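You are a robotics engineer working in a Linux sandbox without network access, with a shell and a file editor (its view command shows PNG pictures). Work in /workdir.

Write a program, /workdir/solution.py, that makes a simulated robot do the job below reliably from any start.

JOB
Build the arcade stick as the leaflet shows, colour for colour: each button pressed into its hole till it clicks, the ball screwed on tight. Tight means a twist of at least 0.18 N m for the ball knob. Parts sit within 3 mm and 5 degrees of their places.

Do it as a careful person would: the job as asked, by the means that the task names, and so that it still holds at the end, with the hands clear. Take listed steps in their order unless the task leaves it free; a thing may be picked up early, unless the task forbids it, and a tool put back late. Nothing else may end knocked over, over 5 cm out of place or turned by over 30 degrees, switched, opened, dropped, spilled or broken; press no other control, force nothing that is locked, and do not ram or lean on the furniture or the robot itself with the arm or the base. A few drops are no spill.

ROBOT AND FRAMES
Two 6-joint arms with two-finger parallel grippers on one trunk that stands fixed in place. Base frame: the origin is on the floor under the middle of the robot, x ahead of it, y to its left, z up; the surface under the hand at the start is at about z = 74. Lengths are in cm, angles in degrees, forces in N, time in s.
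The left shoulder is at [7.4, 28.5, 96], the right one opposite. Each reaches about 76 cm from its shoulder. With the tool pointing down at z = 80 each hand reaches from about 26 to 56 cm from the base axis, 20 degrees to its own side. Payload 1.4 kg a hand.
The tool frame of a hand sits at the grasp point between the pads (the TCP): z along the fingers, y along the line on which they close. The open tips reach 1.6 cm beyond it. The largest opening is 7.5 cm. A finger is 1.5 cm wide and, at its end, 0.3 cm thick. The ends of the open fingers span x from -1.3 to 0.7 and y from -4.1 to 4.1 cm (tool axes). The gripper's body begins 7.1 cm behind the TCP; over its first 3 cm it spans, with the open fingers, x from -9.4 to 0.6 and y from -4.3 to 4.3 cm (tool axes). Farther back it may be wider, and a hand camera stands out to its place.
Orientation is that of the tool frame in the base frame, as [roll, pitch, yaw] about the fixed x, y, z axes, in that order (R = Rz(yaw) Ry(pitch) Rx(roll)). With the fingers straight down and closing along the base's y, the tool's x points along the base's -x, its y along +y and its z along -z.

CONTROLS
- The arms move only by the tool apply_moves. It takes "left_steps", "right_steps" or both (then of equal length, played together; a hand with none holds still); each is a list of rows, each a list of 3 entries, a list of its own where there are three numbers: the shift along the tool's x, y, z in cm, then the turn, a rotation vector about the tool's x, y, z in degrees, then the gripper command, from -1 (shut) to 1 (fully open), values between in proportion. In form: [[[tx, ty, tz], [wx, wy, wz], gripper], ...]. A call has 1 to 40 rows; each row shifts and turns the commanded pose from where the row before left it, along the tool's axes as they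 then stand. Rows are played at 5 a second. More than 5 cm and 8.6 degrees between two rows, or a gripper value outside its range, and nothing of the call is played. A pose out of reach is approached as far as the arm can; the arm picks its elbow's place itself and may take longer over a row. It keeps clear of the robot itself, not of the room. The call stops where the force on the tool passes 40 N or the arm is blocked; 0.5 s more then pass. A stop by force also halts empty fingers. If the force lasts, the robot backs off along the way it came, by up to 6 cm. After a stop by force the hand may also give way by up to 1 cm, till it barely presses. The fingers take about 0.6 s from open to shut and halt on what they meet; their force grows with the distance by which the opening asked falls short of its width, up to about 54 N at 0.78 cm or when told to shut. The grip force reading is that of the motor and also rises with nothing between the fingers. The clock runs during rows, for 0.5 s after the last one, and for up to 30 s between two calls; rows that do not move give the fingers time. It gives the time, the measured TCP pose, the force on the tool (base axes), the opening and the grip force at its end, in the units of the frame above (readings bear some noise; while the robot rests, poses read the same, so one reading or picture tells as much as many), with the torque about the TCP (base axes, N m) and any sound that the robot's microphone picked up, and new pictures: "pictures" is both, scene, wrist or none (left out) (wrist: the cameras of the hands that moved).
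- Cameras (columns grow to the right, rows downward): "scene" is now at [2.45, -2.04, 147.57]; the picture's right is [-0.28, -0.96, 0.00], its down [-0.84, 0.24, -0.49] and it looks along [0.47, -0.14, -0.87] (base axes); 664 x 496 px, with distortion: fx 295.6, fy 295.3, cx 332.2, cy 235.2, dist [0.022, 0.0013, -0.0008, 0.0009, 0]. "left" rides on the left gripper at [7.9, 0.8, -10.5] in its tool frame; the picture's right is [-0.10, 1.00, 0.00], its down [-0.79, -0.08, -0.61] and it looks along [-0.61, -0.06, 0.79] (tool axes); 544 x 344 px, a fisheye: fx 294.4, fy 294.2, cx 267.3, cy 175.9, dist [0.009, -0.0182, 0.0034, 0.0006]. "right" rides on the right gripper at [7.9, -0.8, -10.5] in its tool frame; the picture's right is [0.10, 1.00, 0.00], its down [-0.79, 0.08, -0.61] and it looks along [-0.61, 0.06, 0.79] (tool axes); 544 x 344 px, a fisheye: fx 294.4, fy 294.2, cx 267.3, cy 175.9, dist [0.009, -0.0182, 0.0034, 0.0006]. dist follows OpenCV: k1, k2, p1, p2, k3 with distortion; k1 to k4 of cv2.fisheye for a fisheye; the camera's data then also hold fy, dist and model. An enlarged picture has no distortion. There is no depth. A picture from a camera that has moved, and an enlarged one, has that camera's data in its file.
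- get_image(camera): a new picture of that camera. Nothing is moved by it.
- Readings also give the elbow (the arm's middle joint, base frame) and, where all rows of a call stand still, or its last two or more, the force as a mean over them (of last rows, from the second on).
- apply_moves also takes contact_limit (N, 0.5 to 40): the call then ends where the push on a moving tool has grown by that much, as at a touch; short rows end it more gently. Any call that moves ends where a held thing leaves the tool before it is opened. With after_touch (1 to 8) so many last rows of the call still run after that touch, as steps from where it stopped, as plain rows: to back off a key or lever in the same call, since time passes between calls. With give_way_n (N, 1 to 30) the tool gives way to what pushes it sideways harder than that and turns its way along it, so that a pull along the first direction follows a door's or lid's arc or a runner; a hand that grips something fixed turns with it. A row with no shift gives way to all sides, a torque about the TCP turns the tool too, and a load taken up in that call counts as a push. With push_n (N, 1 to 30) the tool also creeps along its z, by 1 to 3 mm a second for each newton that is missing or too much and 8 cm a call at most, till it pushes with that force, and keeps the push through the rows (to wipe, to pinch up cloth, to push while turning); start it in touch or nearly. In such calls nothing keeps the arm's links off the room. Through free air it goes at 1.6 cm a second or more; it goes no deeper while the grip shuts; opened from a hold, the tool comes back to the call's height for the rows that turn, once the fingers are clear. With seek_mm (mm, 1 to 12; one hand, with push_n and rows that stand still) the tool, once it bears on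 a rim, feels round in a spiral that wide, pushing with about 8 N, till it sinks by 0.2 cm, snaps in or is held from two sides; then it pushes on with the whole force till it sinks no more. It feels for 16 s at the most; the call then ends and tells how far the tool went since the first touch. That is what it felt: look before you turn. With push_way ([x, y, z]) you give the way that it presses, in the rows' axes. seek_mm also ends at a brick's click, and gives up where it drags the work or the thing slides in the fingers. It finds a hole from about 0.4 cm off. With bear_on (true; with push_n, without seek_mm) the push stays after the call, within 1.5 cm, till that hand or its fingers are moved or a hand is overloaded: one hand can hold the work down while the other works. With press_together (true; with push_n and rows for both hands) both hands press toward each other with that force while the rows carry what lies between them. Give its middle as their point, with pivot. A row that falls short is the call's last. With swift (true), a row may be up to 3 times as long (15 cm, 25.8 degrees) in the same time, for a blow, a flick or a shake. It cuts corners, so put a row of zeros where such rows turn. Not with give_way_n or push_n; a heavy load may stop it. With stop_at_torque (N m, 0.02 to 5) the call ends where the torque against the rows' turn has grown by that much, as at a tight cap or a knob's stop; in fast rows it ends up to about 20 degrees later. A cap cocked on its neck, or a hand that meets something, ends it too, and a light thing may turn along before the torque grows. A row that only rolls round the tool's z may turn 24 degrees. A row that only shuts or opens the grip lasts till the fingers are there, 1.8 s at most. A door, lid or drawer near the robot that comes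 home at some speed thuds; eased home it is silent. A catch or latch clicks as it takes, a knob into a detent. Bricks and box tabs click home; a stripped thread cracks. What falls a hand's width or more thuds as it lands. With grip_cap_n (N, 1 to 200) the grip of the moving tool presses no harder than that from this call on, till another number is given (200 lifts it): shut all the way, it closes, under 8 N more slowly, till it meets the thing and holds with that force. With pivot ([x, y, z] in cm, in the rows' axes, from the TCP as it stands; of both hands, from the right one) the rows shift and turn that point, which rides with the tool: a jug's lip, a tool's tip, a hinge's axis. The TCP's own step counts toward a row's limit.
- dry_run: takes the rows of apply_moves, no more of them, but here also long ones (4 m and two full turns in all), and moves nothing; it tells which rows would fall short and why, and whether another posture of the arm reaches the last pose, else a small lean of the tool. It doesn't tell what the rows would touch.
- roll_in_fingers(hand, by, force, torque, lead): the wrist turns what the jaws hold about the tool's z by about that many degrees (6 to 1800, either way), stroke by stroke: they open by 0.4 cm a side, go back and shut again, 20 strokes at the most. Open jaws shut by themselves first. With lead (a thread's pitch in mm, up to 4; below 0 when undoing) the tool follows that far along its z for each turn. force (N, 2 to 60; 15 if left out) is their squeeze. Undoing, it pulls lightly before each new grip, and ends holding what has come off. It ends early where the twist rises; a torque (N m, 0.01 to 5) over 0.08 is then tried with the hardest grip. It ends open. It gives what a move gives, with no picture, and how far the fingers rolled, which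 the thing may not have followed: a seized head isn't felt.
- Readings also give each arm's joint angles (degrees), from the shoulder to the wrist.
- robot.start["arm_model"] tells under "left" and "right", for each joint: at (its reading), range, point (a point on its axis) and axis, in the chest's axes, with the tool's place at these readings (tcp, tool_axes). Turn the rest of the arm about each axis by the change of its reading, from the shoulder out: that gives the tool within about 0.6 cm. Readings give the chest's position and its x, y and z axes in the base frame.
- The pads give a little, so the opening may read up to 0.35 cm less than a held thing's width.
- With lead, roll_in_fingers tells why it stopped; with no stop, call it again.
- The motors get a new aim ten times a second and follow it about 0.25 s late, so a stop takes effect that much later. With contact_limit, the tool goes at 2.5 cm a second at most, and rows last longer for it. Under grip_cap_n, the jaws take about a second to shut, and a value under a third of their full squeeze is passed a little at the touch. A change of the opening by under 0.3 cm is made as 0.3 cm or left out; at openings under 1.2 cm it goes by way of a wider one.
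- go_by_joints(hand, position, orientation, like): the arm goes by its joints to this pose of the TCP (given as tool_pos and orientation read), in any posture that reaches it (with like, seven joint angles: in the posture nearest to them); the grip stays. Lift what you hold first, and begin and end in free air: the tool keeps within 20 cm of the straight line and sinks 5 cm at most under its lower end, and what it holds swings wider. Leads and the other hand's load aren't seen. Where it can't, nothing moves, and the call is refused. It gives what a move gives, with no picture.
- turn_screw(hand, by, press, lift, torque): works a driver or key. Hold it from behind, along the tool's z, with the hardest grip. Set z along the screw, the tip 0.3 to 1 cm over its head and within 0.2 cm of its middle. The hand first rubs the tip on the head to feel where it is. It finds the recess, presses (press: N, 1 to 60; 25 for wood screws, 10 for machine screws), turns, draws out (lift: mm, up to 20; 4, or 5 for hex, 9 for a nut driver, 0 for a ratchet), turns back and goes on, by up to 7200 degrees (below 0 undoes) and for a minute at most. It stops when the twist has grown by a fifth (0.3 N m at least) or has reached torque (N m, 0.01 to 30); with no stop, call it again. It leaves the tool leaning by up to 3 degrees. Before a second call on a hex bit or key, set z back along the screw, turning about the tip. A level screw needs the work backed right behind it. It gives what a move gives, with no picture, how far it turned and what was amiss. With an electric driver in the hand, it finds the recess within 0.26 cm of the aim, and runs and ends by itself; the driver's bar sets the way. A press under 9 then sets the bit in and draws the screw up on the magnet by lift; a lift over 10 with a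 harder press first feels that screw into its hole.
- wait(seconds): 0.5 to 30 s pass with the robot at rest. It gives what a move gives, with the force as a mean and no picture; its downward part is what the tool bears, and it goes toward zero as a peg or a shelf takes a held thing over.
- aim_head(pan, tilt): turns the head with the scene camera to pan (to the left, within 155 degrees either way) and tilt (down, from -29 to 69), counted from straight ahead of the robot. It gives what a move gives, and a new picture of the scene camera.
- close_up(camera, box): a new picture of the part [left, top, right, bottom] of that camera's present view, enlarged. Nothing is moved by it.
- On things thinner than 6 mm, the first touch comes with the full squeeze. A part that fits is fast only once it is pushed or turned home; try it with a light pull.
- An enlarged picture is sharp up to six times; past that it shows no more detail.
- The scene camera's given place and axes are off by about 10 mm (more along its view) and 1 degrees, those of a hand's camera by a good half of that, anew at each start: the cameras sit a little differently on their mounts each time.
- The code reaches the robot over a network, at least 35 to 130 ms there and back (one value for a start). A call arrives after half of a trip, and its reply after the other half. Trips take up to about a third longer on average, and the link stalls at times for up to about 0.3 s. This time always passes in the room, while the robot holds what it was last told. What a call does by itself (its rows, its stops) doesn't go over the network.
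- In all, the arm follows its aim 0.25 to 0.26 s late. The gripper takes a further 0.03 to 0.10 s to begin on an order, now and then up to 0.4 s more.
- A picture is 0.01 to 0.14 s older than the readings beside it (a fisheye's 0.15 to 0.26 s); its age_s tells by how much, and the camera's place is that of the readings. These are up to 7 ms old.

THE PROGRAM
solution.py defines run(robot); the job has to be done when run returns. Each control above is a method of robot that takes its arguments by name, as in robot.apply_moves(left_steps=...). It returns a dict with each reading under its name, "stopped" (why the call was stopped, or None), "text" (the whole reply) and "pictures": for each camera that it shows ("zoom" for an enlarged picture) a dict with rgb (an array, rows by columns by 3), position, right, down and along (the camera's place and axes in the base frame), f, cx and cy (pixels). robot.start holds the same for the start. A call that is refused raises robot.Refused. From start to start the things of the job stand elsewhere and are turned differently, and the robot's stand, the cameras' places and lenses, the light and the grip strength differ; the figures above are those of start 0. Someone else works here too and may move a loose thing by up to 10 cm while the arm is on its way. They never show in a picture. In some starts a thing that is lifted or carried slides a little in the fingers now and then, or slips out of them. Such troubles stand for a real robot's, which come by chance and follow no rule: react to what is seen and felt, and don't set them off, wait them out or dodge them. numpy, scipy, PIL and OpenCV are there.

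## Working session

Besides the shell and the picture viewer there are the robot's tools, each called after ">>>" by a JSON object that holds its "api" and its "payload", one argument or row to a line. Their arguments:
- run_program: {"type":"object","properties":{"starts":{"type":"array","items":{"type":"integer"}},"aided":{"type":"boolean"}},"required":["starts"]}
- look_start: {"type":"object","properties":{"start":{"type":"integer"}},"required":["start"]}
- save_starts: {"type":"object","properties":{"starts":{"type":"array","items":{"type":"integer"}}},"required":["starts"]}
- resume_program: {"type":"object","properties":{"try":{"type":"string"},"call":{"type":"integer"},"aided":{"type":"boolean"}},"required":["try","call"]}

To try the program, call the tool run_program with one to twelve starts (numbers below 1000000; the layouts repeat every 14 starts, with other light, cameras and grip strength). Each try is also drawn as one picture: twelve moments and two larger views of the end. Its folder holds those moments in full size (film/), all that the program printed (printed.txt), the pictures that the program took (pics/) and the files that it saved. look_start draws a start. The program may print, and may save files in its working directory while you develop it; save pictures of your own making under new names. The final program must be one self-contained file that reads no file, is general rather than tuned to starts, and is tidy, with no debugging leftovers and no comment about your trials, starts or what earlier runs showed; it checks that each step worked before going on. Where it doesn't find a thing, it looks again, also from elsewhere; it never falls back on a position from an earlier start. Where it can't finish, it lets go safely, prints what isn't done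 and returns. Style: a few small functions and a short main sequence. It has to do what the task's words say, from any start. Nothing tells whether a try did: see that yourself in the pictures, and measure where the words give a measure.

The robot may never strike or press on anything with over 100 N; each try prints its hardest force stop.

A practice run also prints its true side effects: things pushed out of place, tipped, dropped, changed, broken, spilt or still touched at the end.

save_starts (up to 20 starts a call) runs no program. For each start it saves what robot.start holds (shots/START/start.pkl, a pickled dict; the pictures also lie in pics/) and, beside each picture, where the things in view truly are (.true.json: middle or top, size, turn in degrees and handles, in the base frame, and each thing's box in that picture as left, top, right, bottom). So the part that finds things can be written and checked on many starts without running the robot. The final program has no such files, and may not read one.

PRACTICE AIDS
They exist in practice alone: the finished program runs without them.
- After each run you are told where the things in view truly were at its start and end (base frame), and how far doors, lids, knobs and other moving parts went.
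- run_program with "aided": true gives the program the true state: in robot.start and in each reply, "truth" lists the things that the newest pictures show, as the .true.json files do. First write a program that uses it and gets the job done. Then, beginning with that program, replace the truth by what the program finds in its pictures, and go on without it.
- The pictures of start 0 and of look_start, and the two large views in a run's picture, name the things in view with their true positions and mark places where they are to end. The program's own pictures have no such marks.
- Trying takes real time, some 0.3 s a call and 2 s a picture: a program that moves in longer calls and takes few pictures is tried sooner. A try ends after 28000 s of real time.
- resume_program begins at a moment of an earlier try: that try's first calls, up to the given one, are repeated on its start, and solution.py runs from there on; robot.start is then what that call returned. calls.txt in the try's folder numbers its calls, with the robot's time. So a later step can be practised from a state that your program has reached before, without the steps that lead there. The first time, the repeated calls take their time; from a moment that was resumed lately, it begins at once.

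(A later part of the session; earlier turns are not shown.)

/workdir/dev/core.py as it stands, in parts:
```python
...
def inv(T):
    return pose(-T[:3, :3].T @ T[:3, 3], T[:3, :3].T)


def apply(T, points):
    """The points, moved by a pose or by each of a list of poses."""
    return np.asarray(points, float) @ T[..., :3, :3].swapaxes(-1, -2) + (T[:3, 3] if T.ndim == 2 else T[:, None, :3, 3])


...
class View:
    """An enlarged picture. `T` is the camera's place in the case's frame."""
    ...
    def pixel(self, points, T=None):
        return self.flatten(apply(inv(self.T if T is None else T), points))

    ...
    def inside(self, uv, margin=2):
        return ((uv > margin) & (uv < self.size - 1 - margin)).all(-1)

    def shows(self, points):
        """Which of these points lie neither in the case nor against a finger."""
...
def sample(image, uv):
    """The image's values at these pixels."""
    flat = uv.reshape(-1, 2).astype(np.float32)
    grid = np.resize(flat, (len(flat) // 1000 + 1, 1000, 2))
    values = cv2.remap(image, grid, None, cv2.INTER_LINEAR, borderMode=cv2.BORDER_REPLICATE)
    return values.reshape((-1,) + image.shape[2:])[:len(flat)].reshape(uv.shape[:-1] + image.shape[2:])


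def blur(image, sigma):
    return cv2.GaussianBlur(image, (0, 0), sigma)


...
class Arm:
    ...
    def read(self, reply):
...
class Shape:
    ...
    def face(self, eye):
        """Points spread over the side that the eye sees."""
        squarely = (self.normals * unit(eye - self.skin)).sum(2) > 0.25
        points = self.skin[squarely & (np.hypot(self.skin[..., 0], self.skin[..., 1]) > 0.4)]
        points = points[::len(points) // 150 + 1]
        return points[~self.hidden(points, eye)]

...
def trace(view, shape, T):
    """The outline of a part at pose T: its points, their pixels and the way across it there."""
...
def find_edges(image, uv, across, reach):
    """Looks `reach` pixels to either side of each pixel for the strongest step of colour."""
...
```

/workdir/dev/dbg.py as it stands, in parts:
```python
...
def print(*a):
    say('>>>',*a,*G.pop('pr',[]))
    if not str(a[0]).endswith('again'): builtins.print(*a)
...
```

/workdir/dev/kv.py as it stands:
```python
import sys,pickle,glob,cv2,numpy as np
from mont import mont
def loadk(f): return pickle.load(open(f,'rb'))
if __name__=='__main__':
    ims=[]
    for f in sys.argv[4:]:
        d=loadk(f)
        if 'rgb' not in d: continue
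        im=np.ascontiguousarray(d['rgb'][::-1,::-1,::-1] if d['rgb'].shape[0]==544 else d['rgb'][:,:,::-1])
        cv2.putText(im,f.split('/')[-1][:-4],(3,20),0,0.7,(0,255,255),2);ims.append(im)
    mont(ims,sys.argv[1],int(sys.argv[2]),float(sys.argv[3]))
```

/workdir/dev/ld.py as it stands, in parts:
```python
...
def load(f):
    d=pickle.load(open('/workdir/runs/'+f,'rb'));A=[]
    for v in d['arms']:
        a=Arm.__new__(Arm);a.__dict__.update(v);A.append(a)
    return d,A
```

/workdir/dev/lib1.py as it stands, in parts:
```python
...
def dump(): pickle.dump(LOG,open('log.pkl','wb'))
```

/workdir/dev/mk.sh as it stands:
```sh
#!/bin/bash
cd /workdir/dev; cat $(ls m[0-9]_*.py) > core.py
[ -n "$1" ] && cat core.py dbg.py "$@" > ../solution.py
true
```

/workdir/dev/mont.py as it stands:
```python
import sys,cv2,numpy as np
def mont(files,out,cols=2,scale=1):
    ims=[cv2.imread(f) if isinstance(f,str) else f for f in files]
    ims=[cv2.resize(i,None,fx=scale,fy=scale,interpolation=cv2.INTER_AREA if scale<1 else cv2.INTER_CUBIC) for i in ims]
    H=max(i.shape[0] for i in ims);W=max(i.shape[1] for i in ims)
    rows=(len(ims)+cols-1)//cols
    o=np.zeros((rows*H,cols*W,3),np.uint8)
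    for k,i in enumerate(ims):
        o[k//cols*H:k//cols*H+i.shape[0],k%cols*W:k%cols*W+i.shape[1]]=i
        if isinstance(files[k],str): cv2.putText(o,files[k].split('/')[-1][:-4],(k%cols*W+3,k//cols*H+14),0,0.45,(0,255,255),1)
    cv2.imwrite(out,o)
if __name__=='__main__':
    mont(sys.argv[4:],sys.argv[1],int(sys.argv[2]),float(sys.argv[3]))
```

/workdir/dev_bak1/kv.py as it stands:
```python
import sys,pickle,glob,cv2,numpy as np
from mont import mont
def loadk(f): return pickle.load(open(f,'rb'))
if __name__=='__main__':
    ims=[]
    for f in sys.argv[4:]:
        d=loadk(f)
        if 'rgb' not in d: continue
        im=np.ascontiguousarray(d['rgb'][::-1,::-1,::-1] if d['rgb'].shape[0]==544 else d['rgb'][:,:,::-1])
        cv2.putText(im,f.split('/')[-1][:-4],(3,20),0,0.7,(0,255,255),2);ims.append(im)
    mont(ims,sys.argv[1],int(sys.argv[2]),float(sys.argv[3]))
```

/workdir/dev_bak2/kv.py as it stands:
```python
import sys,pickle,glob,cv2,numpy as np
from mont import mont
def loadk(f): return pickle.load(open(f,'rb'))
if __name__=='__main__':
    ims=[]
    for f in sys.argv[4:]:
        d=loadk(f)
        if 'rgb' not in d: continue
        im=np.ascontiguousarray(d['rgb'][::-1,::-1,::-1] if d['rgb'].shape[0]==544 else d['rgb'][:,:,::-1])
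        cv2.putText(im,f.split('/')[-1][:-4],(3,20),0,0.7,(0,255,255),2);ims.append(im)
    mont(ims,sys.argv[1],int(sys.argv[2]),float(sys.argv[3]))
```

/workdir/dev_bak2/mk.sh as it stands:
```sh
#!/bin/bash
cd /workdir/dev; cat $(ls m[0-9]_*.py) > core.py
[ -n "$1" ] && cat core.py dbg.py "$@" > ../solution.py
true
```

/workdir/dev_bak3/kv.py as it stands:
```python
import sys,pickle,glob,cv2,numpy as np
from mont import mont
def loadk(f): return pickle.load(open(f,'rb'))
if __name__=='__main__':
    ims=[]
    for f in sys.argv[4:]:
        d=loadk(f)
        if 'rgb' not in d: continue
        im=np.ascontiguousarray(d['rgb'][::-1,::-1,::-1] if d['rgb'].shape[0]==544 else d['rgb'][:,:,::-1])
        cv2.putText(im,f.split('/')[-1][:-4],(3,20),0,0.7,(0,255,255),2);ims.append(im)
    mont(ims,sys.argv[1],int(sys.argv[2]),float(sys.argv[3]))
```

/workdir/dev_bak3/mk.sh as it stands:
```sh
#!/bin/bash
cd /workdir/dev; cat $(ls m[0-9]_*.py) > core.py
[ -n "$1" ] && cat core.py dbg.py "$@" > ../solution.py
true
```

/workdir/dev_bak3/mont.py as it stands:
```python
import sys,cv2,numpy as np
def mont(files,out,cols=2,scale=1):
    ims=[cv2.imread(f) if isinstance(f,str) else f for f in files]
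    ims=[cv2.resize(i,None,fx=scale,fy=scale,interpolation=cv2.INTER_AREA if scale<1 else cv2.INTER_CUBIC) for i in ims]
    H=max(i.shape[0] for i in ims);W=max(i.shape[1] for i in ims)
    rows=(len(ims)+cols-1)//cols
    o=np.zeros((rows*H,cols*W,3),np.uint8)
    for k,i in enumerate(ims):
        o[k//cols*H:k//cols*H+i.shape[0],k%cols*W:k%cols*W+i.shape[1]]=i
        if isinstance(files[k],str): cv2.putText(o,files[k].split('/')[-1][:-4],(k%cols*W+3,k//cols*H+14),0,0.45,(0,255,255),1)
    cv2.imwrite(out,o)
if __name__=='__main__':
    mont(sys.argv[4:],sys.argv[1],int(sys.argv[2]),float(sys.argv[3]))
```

View /tmp/a.png

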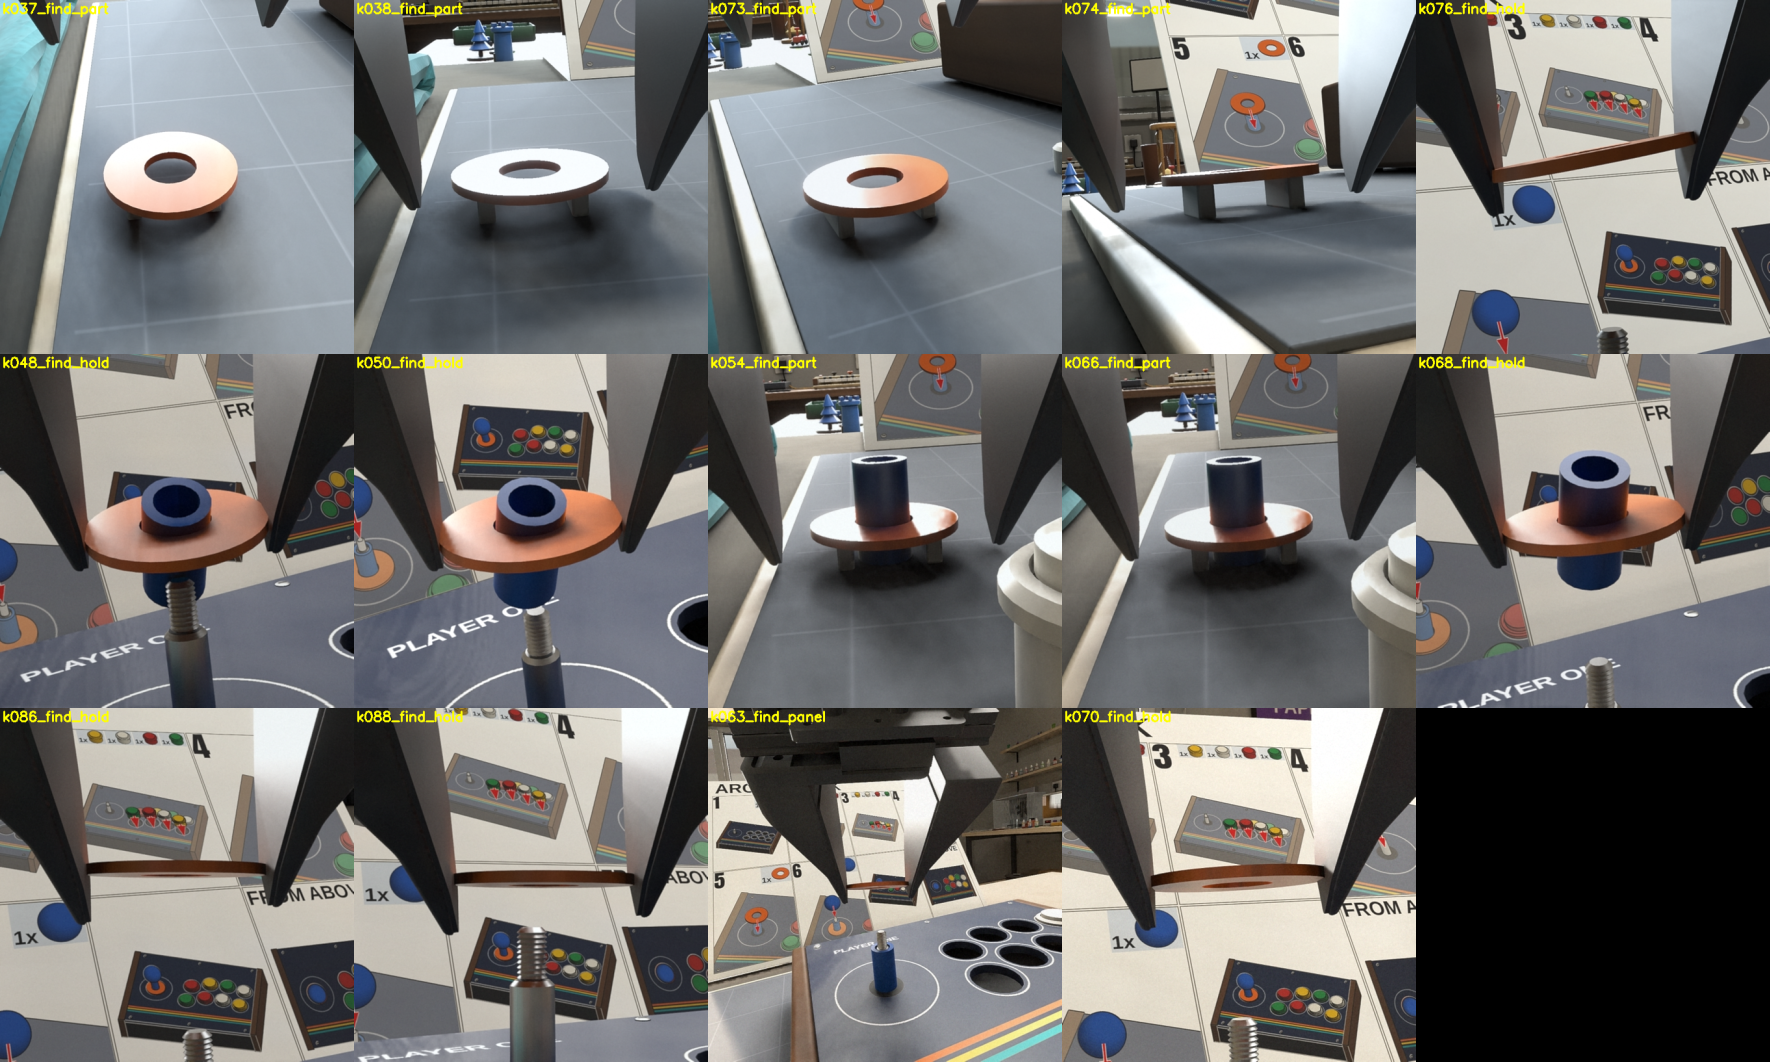

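```bash
cd /workdir/runs; for s in 22 16 17 20 26 15; do echo "#### $s"; sed -n '/== blue ball/,$p' 027_start$s/dbg.txt | grep -vE 'survey|offset|find_case|find_panel' | awk '/^    stroke/{printf "%s/%s ", $2, $(NF-1); next} {print}' | cut -c1-420 ; done
```

```text
#### 22
== blue ball [0.  7.8 0. ] call 449 t 565.0 wall 1062
    k80 seated blue ball none 0.18 0.10 [-0.01  7.87  4.42] d [-0.01  0.07  0.25] tilt 0.0 (array([-11.6, -25.5,  -3.4]), 0, 174.0)
    k81 inspect blue ball OK 0.79 0.98 [-11.33 -25.59  -3.61] d [ 0.27 -0.31 -0.17] tilt 0.0 (array([-11.6, -25.5,  -3.4]), 0, 174.0)
  plan left lean 56 from [-11.46 -25.54  -5.1 ] to None
    k82 find_part blue ball OK 0.91 0.94 [-11.45 -25.66  -3.21] d [ 0.01 -0.12  0.22] tilt 0.1 (array([-11.6, -25.5,  -3.4]), 0, 174.0)
    k83 find_part blue ball OK 0.88 0.76 [-11.55 -25.6   -3.4 ] d [-0.09 -0.06  0.03] tilt 0.3 (array([-11.6, -25.5,  -3.4]), 0, 174.0)
    picked tool [-11.89 -25.13  -3.27] dq [-0.02 -0.06 -0.27 -0.07 -0.19  0.09] F [-3.2, 2.7, 0.6] w 3.34 20.7
    k85 find_hold blue ball OK 0.88 0.90 [-0.19  7.38  7.1 ] d [0.02 0.01 0.08] tilt 0.8 (array([-0.2,  7.4,  7. ]), 1, -143.0)
    k87 find_hold blue ball OK 0.79 0.93 [-0.06  7.87  6.01] d [-0. -0. -0.] tilt 0.3 (array([-0.1,  7.8,  5.9]), 2, -142.0)
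    feel True 11 foot [0.16 0.04 0.19] | 1.0(0.6) 0.6(1.0) 0.5(0.9) 0.3(1.0) 0.3(1.0) 0.3(1.2) 0.3(1.6,0.5:1) 0.2(1.7,1:2) 0.2(1.6,1.5:2) 0.1(1.0,2:4)
    k88 seated blue ball OK 0.79 0.96 [0.03 7.81 4.84] d [0.03 0.01 0.67] tilt 0.4 (array([0. , 7.8, 4.7]), 0, -144.0)
  stroke left 18 56
    k89 find_part blue ball OK 0.87 0.82 [0.08 8.01 4.93] d [0.06 0.2  0.09] tilt 0.6 (array([0. , 7.8, 4.7]), 0, -144.0)
    k90 find_part blue ball OK 0.75 0.78 [-0.03  7.74  4.83] d [-0.06 -0.07 -0.01] tilt 0.3 (array([0. , 7.8, 4.7]), 0, -144.0)
0.1/3.34 0.07/3.29 0.1/3.31 0.11/3.36     k91 find_part blue ball OK 0.72 0.83 [0.07 7.77 4.73] d [ 0.04 -0.05 -0.11] tilt 0.3 (array([0. , 7.8, 4.6]), 0, -119.0)
0.07/3.36 0.13/3.34 0.13/3.29 0.1/3.31     k92 find_part blue ball OK 0.77 0.78 [0.04 7.78 4.75] d [ 0.01 -0.03 -0.09] tilt 0.6 (array([0. , 7.8, 4.5]), 0, -94.0)
0.11/3.36 0.14/3.36 0.04/3.31 0.09/3.26     k93 find_part blue ball OK 0.80 0.78 [0.06 7.82 4.73] d [ 0.03  0.   -0.11] tilt 0.5 (array([0. , 7.8, 4.5]), 0, -69.0)
0.1/3.31 0.14/3.36 0.13/3.36 0.11/3.29     k94 find_part blue ball OK 0.78 0.78 [0.01 7.81 4.73] d [-0.01 -0.   -0.11] tilt 0.7 (array([0.1, 7.8, 4.4]), 0, -43.0)
0.05/3.29 0.07/3.31 0.1/3.34 0.09/3.36     k95 find_part blue ball OK 0.78 0.76 [0.06 7.83 4.76] d [ 0.04  0.02 -0.08] tilt 1.1 (array([0. , 7.8, 4.3]), 0, -23.0)
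0.04/3.31 0.13/3.26 0.08/3.31 0.09/3.31     k96 find_part blue ball OK 0.82 0.72 [0.07 7.8  4.79] d [ 0.04 -0.01 -0.05] tilt 0.7 (array([0. , 7.8, 4.2]), 0, -1.0)
0.05/3.36 0.33/3.31 0.29/3.34 0.46/3.34     k97 find_part blue ball OK 0.78 0.77 [0.05 7.8  4.75] d [ 0.03 -0.01 -0.09] tilt 0.5 (array([0. , 7.8, 4.1]), 0, 179.0)
0.45/3.34     k98 seated blue ball OK 0.79 0.96 [0.01 7.81 4.26] d [0.01 0.01 0.09] tilt 0.1 (array([0. , 7.8, 4.1]), 0, 178.0)
>>> done
end call 696 t 1132.0 wall 1836
#### 16
== blue ball [0.  7.8 0. ] call 421 t 575.2 wall 1023
    k86 seated blue ball none 0.20 0.07 [0.   7.83 4.51] d [0.   0.03 0.35] tilt 0.2 (array([-28.  , -17.11,  -4.3 ]), 0, -122.0)
    k87 inspect blue ball OK 0.92 0.95 [-27.94 -17.3   -4.29] d [-0.12 -0.2   0.05] tilt 0.0 (array([-28.  , -17.11,  -4.3 ]), 0, -122.0)
  plan left lean 40 from [-27.91 -17.32  -6.  ] to None
    k88 find_part blue ball OK 0.92 0.97 [-28.1  -17.46  -4.21] d [-0.19 -0.14  0.13] tilt 0.1 (array([-28.  , -17.11,  -4.3 ]), 0, -122.0)
    k89 find_part blue ball OK 0.92 0.83 [-27.93 -17.3   -4.37] d [-0.01  0.02 -0.03] tilt 0.4 (array([-28.  , -17.11,  -4.3 ]), 0, -122.0)
    picked tool [-28.11 -17.15  -3.93] dq [-0.    0.52  0.29 -0.19  0.19 -0.06] F [1.0, -0.1, 1.0] w 3.36 22.4
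    k91 find_hold blue ball OK 0.90 0.89 [-0.08  7.67  8.01] d [ 0.01 -0.01  0.04] tilt 0.3 (array([0.03, 7.6 , 7.9 ]), 2, -85.0)
    k93 find_hold blue ball OK 0.93 0.87 [-0.01  7.69  5.74] d [-0.    0.01  0.  ] tilt 0.5 (array([0.13, 7.7 , 5.6 ]), 2, -85.0)
    feel True 8 foot [0.04 0.05 0.16] | 1.0(1.9) 0.8(1.9) 0.2(0.5) 0.1(0.6) 0.1(0.7) 0.1(0.7) 0.1(0.7,0.5:4)
    k94 seated blue ball OK 0.75 0.98 [0.01 7.8  4.87] d [0.01 0.   0.7 ] tilt 0.0 (array([0.14, 7.8 , 4.7 ]), 0, -85.0)
  stroke left 19 52
    k95 find_part blue ball OK 0.85 0.87 [0.01 7.87 4.9 ] d [-0.    0.07  0.03] tilt 0.2 (array([0.14, 7.8 , 4.7 ]), 0, -85.0)
    k96 find_part blue ball OK 0.62 0.87 [-0.04  7.8   4.83] d [-0.06 -0.01 -0.03] tilt 1.3 (array([0.14, 7.8 , 4.7 ]), 0, -85.0)
0.1/3.3 0.08/3.28 0.15/3.25 0.06/3.28     k97 find_part blue ball OK 0.74 0.84 [-0.02  7.76  4.75] d [-0.04 -0.04 -0.11] tilt 1.5 (array([0.04, 7.8 , 4.6 ]), 0, -78.0)
0.14/3.28 0.09/3.3 0.15/3.28 0.16/3.28     k98 find_part blue ball OK 0.78 0.82 [0.05 7.77 4.76] d [ 0.04 -0.04 -0.11] tilt 1.3 (array([0.04, 7.8 , 4.5 ]), 0, -76.0)
0.07/3.3 0.07/3.3 0.02/3.28 0.13/3.28     k99 find_part blue ball OK 0.77 0.86 [0.03 7.82 4.8 ] d [ 0.02  0.02 -0.06] tilt 0.5 (array([-0.1,  7.8,  4.4]), 0, -76.0)
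0.16/3.3 0.06/3.28 0.09/3.28 0.08/3.3     k100 find_part blue ball OK 0.77 0.82 [0.01 7.76 4.74] d [-0.   -0.04 -0.13] tilt 0.5 (array([-0.1,  7.8,  4.3]), 0, -76.0)
0.12/3.28 0.06/3.3 0.13/3.3 0.11/3.3     k101 find_part blue ball OK 0.84 0.84 [0.03 7.79 4.77] d [ 0.01 -0.01 -0.09] tilt 0.4 (array([0. , 7.8, 4.2]), 0, -76.0)
0.1/3.28 0.06/3.3 0.12/3.28 0.07/3.28     k102 find_part blue ball OK 0.82 0.80 [0.01 7.8  4.77] d [-0.   -0.01 -0.09] tilt 0.7 (array([0. , 7.8, 4.1]), 0, -75.0)
0.3/3.36 0.36/3.36 0.65/3.33     k103 seated blue ball OK 0.80 0.98 [0.01 7.8  4.26] d [0.01 0.   0.09] tilt 0.1 (array([-0.1,  7.8,  4.1]), 0, -127.0)
>>> done
end call 653 t 1099.5 wall 1748
#### 17
== blue ball [0.  7.8 0. ] call 466 t 498.9 wall 1002
    k65 seated blue ball none 0.25 0.04 [0.   7.87 4.56] d [0.   0.07 0.4 ] tilt 0.2 (array([-13.5, -20. ,  -3.4]), 0, 176.0)
    k66 inspect blue ball OK 0.91 0.93 [-13.39 -20.08  -3.53] d [ 0.1  -0.28 -0.1 ] tilt 0.0 (array([-13.5, -20. ,  -3.4]), 0, 176.0)
  plan right lean 48 from [-13.45 -20.04  -5.1 ] to None
    k67 find_part blue ball OK 0.82 0.92 [-13.52 -20.12  -3.41] d [-0.07 -0.08  0.02] tilt 0.0 (array([-13.5, -20. ,  -3.4]), 0, 176.0)
    k68 find_part blue ball OK 0.74 0.84 [-13.48 -20.    -3.41] d [-0.03  0.05  0.02] tilt 0.2 (array([-13.5, -20. ,  -3.4]), 0, 176.0)
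    picked tool [-13.86 -20.14  -3.22] dq [ 0.27  0.36  0.09 -0.09 -0.17  0.15] F [-0.7, -1.5, 0.9] w 3.3 22.9
    k70 find_hold blue ball OK 0.78 0.79 [-0.24  7.42  7.87] d [-0.12 -0.08 -0.03] tilt 0.2 (array([-0.2,  7.4,  7.7]), 0, -162.0)
    k72 find_hold blue ball OK 0.81 0.77 [0.08 7.8  6.06] d [ 0.01  0.01 -0.  ] tilt 0.1 (array([0.1, 7.8, 5.9]), 0, -162.0)
    feel True 6 foot [-0.03  0.06  0.13] | 1.2(1.0) 0.6(1.2) 0.4(1.1) 0.3(0.2) 0.1(0.6)
    k73 seated blue ball OK 0.89 0.96 [0.02 7.8  4.85] d [0.02 0.   0.69] tilt 0.1 (array([0. , 7.8, 4.7]), 0, -162.0)
  stroke left 18 56
    k74 find_part blue ball none 0.42 0.88 [0.18 7.76 4.73] d [ 0.16 -0.04 -0.13] tilt 0.3 (array([0. , 7.8, 4.7]), 0, -162.0)
>>> Traceback (most recent call last):
  File "solution.py", line 1393, in run
    try: main(Spy(robot))
         ~~~~^^^^^^^^^^^^
  File "solution.py", line 1413, in main
    j.slip_on(SLEEVE,'blue');j.slip_on(WASHER,'orange');j.fit_ball('blue');print('done')
                                                        ~~~~~~~~~~^^^^^^^^
  File "solution.py", line 1265, in fit_ball
    screw(self.arms, self.bring(BALL, colour, STICK), self.posts)
    ~~~~~^^^^^^^^^^^^^^^^^^^^^^^^^^^^^^^^^^^^^^^^^^^^^^^^^^^^^^^^
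  File "solution.py", line 1144, in screw
    find_part(arm, ball, 1.2)
    ~~~~~~~~~^^^^^^^^^^^^^^^^
  File "solution.py", line 984, in find_part
    raise Trouble(f"the {part} is not where it was")
<run_path>.Trouble: the blue ball is not where it was

end call 505 t 551.5 wall 1091
#### 20
== blue ball [0.  7.8 0. ] call 547 t 678.7 wall 1253
    k98 seated blue ball none 0.21 0.00 [0.   7.82 4.77] d [0.   0.02 0.6 ] tilt 0.1 (array([ -6.6, -24.8,  -3.4]), 0, 156.0)
    k99 inspect blue ball none 0.23 0.60 [-6.7  23.35 -3.63] d [ 0.11 -0.8  -0.2 ] tilt 0.0 (array([ -6.6, -24.8,  -3.4]), 0, 156.0)
    k100 inspect blue ball OK 0.82 0.94 [ -6.44 -24.9   -3.6 ] d [ 0.22 -0.33 -0.17] tilt 0.0 (array([ -6.6, -24.8,  -3.4]), 0, 156.0)
  plan right lean 52 from [ -6.56 -24.84  -5.1 ] to None
    k101 find_part blue ball OK 0.74 0.92 [ -6.57 -24.86  -3.35] d [-0.01 -0.02  0.09] tilt 0.2 (array([ -6.6, -24.8,  -3.4]), 0, 156.0)
    k102 find_part blue ball OK 0.82 0.62 [ -6.67 -24.86  -3.41] d [-0.11 -0.02  0.02] tilt 0.3 (array([ -6.6, -24.8,  -3.4]), 0, 156.0)
    picked tool [ -6.91 -24.94  -3.25] dq [ 0.17  0.61 -0.01  0.18  0.05  0.1 ] F [1.6, -0.2, 0.7] w 3.28 26.8
    k104 find_hold blue ball OK 0.77 0.87 [-0.06  7.53  7.82] d [-0.14 -0.07 -0.21] tilt 0.3 (array([0. , 7.6, 7.7]), 0, 165.0)
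    k106 find_hold blue ball OK 0.71 0.74 [-0.1   7.65  6.07] d [-0.01  0.    0.  ] tilt 0.8 (array([-0.1,  7.7,  5.9]), 1, 165.0)
    feel True 8 foot [-0.06 -0.03  0.13] | 1.2(0.7) 1.3(1.6) 0.8(0.4) 0.5(0.6) 0.5(0.3) 0.1(0.7) 0.1(0.7)
    k107 seated blue ball OK 0.83 0.98 [0.02 7.8  4.85] d [0.02 0.   0.68] tilt 0.1 (array([0. , 7.8, 4.7]), 0, 165.0)
  stroke left 19 52
    k108 find_part blue ball OK 0.79 0.88 [0.01 7.88 4.86] d [-0.02  0.07  0.02] tilt 0.2 (array([0. , 7.8, 4.7]), 0, 165.0)
    k109 find_part blue ball OK 0.83 0.83 [0.01 7.83 4.86] d [-0.01  0.03  0.01] tilt 0.8 (array([0. , 7.8, 4.7]), 0, 165.0)
0.1/3.35 0.08/3.35 0.14/3.35 0.07/3.35     k110 find_part blue ball OK 0.81 0.83 [0.02 7.72 4.76] d [ 0.   -0.08 -0.09] tilt 0.7 (array([0. , 7.8, 4.6]), 0, 167.0)
0.11/3.35 0.14/3.35 0.08/3.38 0.12/3.35     k111 find_part blue ball OK 0.82 0.79 [0.07 7.82 4.74] d [ 0.05  0.02 -0.11] tilt 0.4 (array([0. , 7.8, 4.5]), 0, 171.0)
0.13/3.35 0.08/3.35 0.08/3.35 0.07/3.31     k112 find_part blue ball OK 0.84 0.81 [0.02 7.8  4.73] d [ 0.   -0.01 -0.11] tilt 0.2 (array([0. , 7.8, 4.4]), 0, -178.0)
0.17/3.28 0.09/3.28 -0.01/3.28 0.05/3.28     k113 find_part blue ball OK 0.76 0.77 [0.05 7.79 4.75] d [ 0.03 -0.02 -0.09] tilt 0.4 (array([0. , 7.8, 4.3]), 0, -172.0)
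0.09/3.28 0.16/3.28 0.11/3.31 0.08/3.28     k114 find_part blue ball OK 0.83 0.76 [0.02 7.83 4.74] d [-0.    0.02 -0.11] tilt 0.9 (array([0. , 7.8, 4.2]), 0, -170.0)
-0.03/3.31 0.07/3.28 0.13/3.31 0.11/3.31     k115 find_part blue ball OK 0.91 0.75 [0.03 7.75 4.76] d [ 0.01 -0.06 -0.08] tilt 2.1 (array([0. , 7.8, 4.1]), 0, -169.0)
0.46/3.31 0.49/3.31     k116 seated blue ball OK 0.87 0.97 [0.04 7.81 4.23] d [0.04 0.01 0.07] tilt 0.3 (array([0. , 7.8, 4.1]), 0, 165.0)
>>> done
end call 771 t 1187.5 wall 1865
#### 26
== blue ball [0.  7.8 0. ] call 653 t 696.2 wall 1620
    k108 seated blue ball none 0.18 0.00 [-0.    7.86  4.91] d [-0.    0.06  0.75] tilt 0.1 (array([-18.1, -28.9,  -4.3]), 0, -91.0)
    k109 inspect blue ball OK 0.82 0.98 [-18.14 -28.91  -4.17] d [ 0.06 -0.23  0.16] tilt 0.0 (array([-18.1, -28.9,  -4.3]), 0, -91.0)
    k110 inspect blue ball none 0.20 0.57 [-7.36 23.97 -3.72] d [-0.31 -0.15 -0.29] tilt 0.0 (array([-18.1, -28.9,  -4.3]), 0, -91.0)
  plan right lean 40 from [-18.07 -28.97  -6.  ] to None
    k111 find_part blue ball OK 0.84 0.91 [-18.12 -29.3   -4.51] d [-0.05 -0.34 -0.18] tilt 0.1 (array([-18.1, -28.9,  -4.3]), 0, -91.0)
    k112 find_part blue ball OK 0.74 0.79 [-18.07 -28.98  -4.41] d [-0.   -0.01 -0.07] tilt 0.4 (array([-18.1, -28.9,  -4.3]), 0, -91.0)
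    picked tool [-18.5  -28.98  -3.97] dq [-0.1   0.36  0.07 -0.17 -0.09 -0.06] F [-0.2, 0.7, 0.7] w 3.31 22.2
    k114 find_hold blue ball OK 0.93 0.90 [-0.08  7.75  7.81] d [ 0.01 -0.01  0.02] tilt 0.3 (array([-0.1,  7.8,  7.7]), 1, -60.0)
    k116 find_hold blue ball OK 0.93 0.87 [0.07 7.86 6.22] d [-0. -0.  0.] tilt 0.2 (array([0.1, 7.9, 6.1]), 1, -60.0)
    feel True 12 foot [0.1  0.13 0.14] | 0.6(1.1) 0.4(0.1) 0.4(0.9) 0.3(2.1) 0.2(2.0) 0.2(2.2) 0.1(2.1,0.5:6) 0.2(2.1) 0.1(1.6,0.5:2) 0.1(1.8,1:4) 0.1(1.9,1.5:6)
    k117 seated blue ball OK 0.88 0.99 [0.01 7.8  4.86] d [0.01 0.   0.7 ] tilt 0.1 (array([0. , 7.8, 4.7]), 0, -63.0)
  stroke left 19 36
    k118 find_part blue ball OK 0.79 0.94 [-0.03  7.83  4.7 ] d [-0.04  0.03 -0.16] tilt 0.0 (array([0. , 7.8, 4.7]), 0, -63.0)
    k119 find_part blue ball OK 0.79 0.87 [0.03 7.85 4.9 ] d [0.02 0.05 0.04] tilt 0.1 (array([0. , 7.8, 4.7]), 0, -63.0)
0.12/3.34 0.11/3.3 0.07/3.31 0.09/3.29     k120 find_part blue ball OK 0.76 0.88 [-0.02  7.73  4.73] d [-0.03 -0.07 -0.13] tilt 0.1 (array([0. , 7.8, 4.6]), 0, -56.0)
0.11/3.28 0.08/3.29 0.12/3.28 0.05/3.28     k121 find_part blue ball OK 0.76 0.85 [0.06 7.79 4.78] d [ 0.05 -0.01 -0.08] tilt 0.1 (array([0. , 7.8, 4.5]), 0, -53.0)
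0.11/3.28 0.11/3.29 0.1/3.3 0.12/3.29     k122 find_part blue ball OK 0.78 0.88 [-0.02  7.82  4.79] d [-0.03  0.02 -0.08] tilt 0.1 (array([0. , 7.8, 4.4]), 0, -52.0)
0.08/3.3 0.09/3.3 0.11/3.3 0.14/3.31     k123 find_part blue ball OK 0.82 0.85 [0.04 7.8  4.74] d [ 0.03 -0.01 -0.12] tilt 0.1 (array([0. , 7.8, 4.3]), 0, -51.0)
0.12/3.31 0.14/3.31 0.16/3.31 0.08/3.31     k124 find_part blue ball OK 0.74 0.85 [0.01 7.82 4.75] d [-0.    0.01 -0.12] tilt 0.0 (array([0.1, 7.8, 4.2]), 0, -50.0)
0.11/3.31 0.1/3.31 0.09/3.31 0.27/3.31     k125 find_part blue ball OK 0.79 0.87 [0.03 7.77 4.77] d [ 0.02 -0.03 -0.09] tilt 0.1 (array([0. , 7.8, 4.1]), 0, -49.0)
0.33/3.35 0.35/3.35     k126 seated blue ball OK 0.86 0.99 [0.02 7.81 4.25] d [0.02 0.01 0.08] tilt 0.2 (array([0. , 7.8, 4.1]), 0, -63.0)
>>> done
end call 876 t 1195.8 wall 2218
#### 15
== blue ball [0.  7.8 0. ] call 477 t 512.2 wall 999
    k66 seated blue ball none 0.23 0.00 [-0.    7.81  4.85] d [-0.    0.01  0.68] tilt 0.1 (array([-17. , -32.5,  -4.3]), 0, 51.0)
    k67 inspect blue ball OK 0.80 0.96 [-16.91 -32.55  -4.38] d [ 0.09 -0.24 -0.04] tilt 0.0 (array([-17. , -32.5,  -4.3]), 0, 51.0)
    k68 inspect blue ball none 0.25 0.70 [-6.55 23.36 -3.66] d [ 0.06 -0.81 -0.22] tilt 0.0 (array([-17. , -32.5,  -4.3]), 0, 51.0)
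  plan right lean 44 from [-16.93 -32.52  -6.  ] to None
    k69 find_part blue ball OK 0.86 0.87 [-16.82 -33.15  -4.46] d [ 0.11 -0.63 -0.13] tilt 0.1 (array([-17. , -32.5,  -4.3]), 0, 51.0)
    k70 find_part blue ball OK 0.86 0.69 [-16.94 -32.54  -4.48] d [-0.01 -0.01 -0.15] tilt 0.4 (array([-17. , -32.5,  -4.3]), 0, 51.0)
    picked tool [-17.42 -32.49  -4.14] dq [ 0.16  0.4  -0.01 -0.27 -0.14  0.2 ] F [0.4, -0.1, 1.9] w 3.35 20.4
    k72 find_hold blue ball OK 0.83 0.87 [-0.15  7.44  7.72] d [0.02 0.01 0.09] tilt 0.2 (array([-0.1,  7.4,  7.6]), 1, 97.0)
    k74 find_hold blue ball OK 0.86 0.85 [-0.03  7.73  6.22] d [ 0.  0. -0.] tilt 0.1 (array([0. , 7.7, 6.1]), 1, 96.0)
    feel True 7 foot [-0.01  0.03  0.06] | 1.1(0.6) 0.9(0.6) 0.6(0.5) 0.5(1.2) 0.2(0.1) 0.1(0.3)
    k75 seated blue ball OK 0.85 0.99 [0.01 7.8  4.86] d [0.01 0.   0.69] tilt 0.1 (array([0. , 7.8, 4.7]), 0, 97.0)
  stroke left 19 44
    k76 find_part blue ball OK 0.77 0.88 [0.15 7.81 4.78] d [ 0.13  0.   -0.08] tilt 0.1 (array([0. , 7.8, 4.7]), 0, 97.0)
    k77 find_part blue ball OK 0.83 0.84 [-0.15  7.79  5.  ] d [-0.16 -0.02  0.14] tilt 0.4 (array([0. , 7.8, 4.7]), 0, 97.0)
0.05/3.28 0.12/3.28 0.11/3.29 0.07/3.28     k78 find_part blue ball OK 0.80 0.84 [0.03 7.8  4.72] d [ 0.01 -0.   -0.14] tilt 0.3 (array([0. , 7.8, 4.6]), 0, 100.0)
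0.07/3.29 0.06/3.31 0.12/3.29 0.13/3.29     k79 find_part blue ball OK 0.84 0.83 [0.   7.77 4.76] d [-0.01 -0.03 -0.1 ] tilt 0.2 (array([0. , 7.8, 4.5]), 0, 100.0)
0.13/3.29 0.09/3.29 0.12/3.31 0.13/3.31     k80 find_part blue ball OK 0.75 0.82 [0.03 7.8  4.77] d [ 0.02 -0.01 -0.09] tilt 0.3 (array([0. , 7.8, 4.4]), 0, 102.0)
0.1/3.31 0.13/3.29 0.1/3.29 0.15/3.29     k81 find_part blue ball OK 0.81 0.84 [0.04 7.8  4.73] d [ 0.03 -0.   -0.12] tilt 0.2 (array([0.1, 7.8, 4.3]), 0, 101.0)
0.12/3.31 0.07/3.29 0.1/3.29 0.1/3.31     k82 find_part blue ball OK 0.82 0.76 [0.01 7.78 4.78] d [-0.01 -0.02 -0.08] tilt 0.5 (array([0. , 7.8, 4.2]), 0, 102.0)
0.1/3.31 0.08/3.31 0.09/3.33 0.23/3.35     k83 find_part blue ball OK 0.83 0.80 [0.01 7.8  4.74] d [-0.   -0.   -0.12] tilt 0.4 (array([0. , 7.8, 4.1]), 0, 107.0)
0.32/3.28    !! 694 apply_moves ['stopped in row 16 (left hand): the held thing left the tool; the commanded pose is now the measured one']
>>> Traceback (most recent call last):
  File "solution.py", line 1393, in run
    try: main(Spy(robot))
         ~~~~^^^^^^^^^^^^
  File "solution.py", line 1413, in main
    j.slip_on(SLEEVE,'blue');j.slip_on(WASHER,'orange');j.fit_ball('blue');print('done')
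                                                        ~~~~~~~~~~^^^^^^^^
  File "solution.py", line 1265, in fit_ball
    screw(self.arms, self.bring(BALL, colour, STICK), self.posts)
    ~~~~~^^^^^^^^^^^^^^^^^^^^^^^^^^^^^^^^^^^^^^^^^^^^^^^^^^^^^^^^
  File "solution.py", line 1153, in screw
    arm.play(arm.joints(shifted(tools[1:], -0.5 * UP)) + slack, pace=4)
    ~~~~~~~~^^^^^^^^^^^^^^^^^^^^^^^^^^^^^^^^^^^^^^^^^^^^^^^^^^^^^^^^^^^
  File "solution.py", line 1325, in g
    r=f(*a,**k)
  File "solution.py", line 431, in play
    raise Trouble(f"the {self.side} arm was stopped ({why})")
<run_path>.Trouble: the left arm was stopped (stopped in row 16 (left hand): the held thing left the tool; the commanded pose is now the measured one)

end call 695 t 1010.9 wall 1655
```

```bash
cd /workdir/runs; ls 027_start26 | grep -v '^k[0-9]'; ls 027_start26/film | head -20; cat 027_start26/printed.txt | head; tail -12 027_start26/calls.txt | cut -c1-250; cd ..; python3 dev/kv.py /tmp/a.png 3 0.8 runs/027_start17/k074*.pkl runs/027_start26/k125*.pkl runs/027_start15/k083*.pkl
```

```text
calls.txt
ck188.pkl
ck190.pkl
ck235.pkl
ck58.pkl
ck653.pkl
dbg.txt
film
film.png
pics
printed.txt
solution.py
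00_0s.png
01_39s.png
02_91s.png
03_132s.png
04_206s.png
05_324s.png
06_493s.png
07_553s.png
08_668s.png
09_789s.png
10_975s.png
11_1196s.png
done
865 1165.6 s close_up
866 1167.3 s apply_moves
867 1171.5 s apply_moves
868 1172.6 s apply_moves
869 1180.6 s apply_moves
870 1181.4 s apply_moves
871 1182.2 s apply_moves
872 1183.8 s apply_moves
873 1188.0 s apply_moves
874 1189.0 s apply_moves
875 1195.8 s apply_moves
876 1195.9 s close_up
```

View /tmp/a.png

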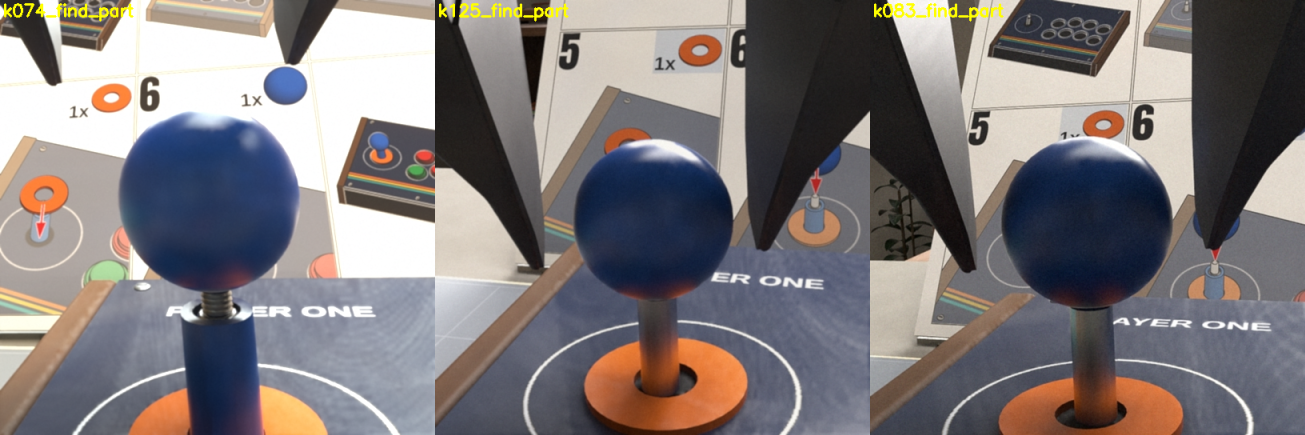

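```bash
cd /workdir/dev; cat > reg.py <<'E'
import sys,glob,re,pickle,numpy as np
from core import *
np.set_printoptions(precision=2,suppress=True,linewidth=200)
def mkview(d):
    v=View.__new__(View);v.rgb=d['rgb'].astype(np.float32);v.f=d['f'];v.centre=d['centre'];v.size=np.array(v.rgb.shape[1::-1]);v.T=d['T'].copy();v.jaws=d.get('jaws');return v
def records(pats):
    for pat in pats:
      for run in sorted(glob.glob('/workdir/runs/'+pat)):
        try: L=open(run+'/dbg.txt').read().split('\n')
        except Exception: continue
        for l in L:
            m=re.match(r'\s+k(\d+) (\w+) (\w+) (\w+) (OK|none) ([\d.]+) ([\d.]+) \[(.*?)\] d .*? tilt ([\d.]+) \(array\(\[(.*?)\]\), (\S+),',l)
            if not m: continue
            f=glob.glob(f'{run}/k{int(m[1]):03d}_*.pkl')
            if not f: continue
            yield dict(f=f[0],who=m[2],colour=m[3],shape=m[4],ok=m[5]=='OK',share=float(m[6]),cs=float(m[7]),m=np.array(m[8].split(),float),true=np.array(m[10].split(','),float),ttilt=m[11])
if __name__=='__main__':
    out=[]
    for r in records(['02[2-7]_*']):
        d=pickle.load(open(r['f'],'rb'));v=mkview(d);sh=globals()[r['shape'].upper()];T=d['P']
        pts,uv,ac=trace(v,sh,T);per=v.f/np.linalg.norm(T[:3,3]-v.T[:3,3])
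        found,good=find_edges(blur(v.rgb,.8),uv,ac,max(round(per*.04),2));good&=v.inside(uv)
        e=abs(((found-uv)*ac).sum(1));r['per']=per
        r['sh']=[((e<max(.8,per*k))&good).mean() for k in (0,.02,.03)]
        p=apply(T,sh.face(apply(inv(T),v.T[:3,3])));uv=v.pixel(p[v.shows(p)])
        r['rgb']=sample(v.rgb,uv) if len(uv) else np.zeros((1,3),np.float32)
        out.append(r)
    pickle.dump(out,open('/tmp/reg.pkl','wb'));print(len(out))
E
./mk.sh; time python3 reg.py
```

```text
1036
real	0m9.782s
user	0m7.521s
sys	0m0.822s
```

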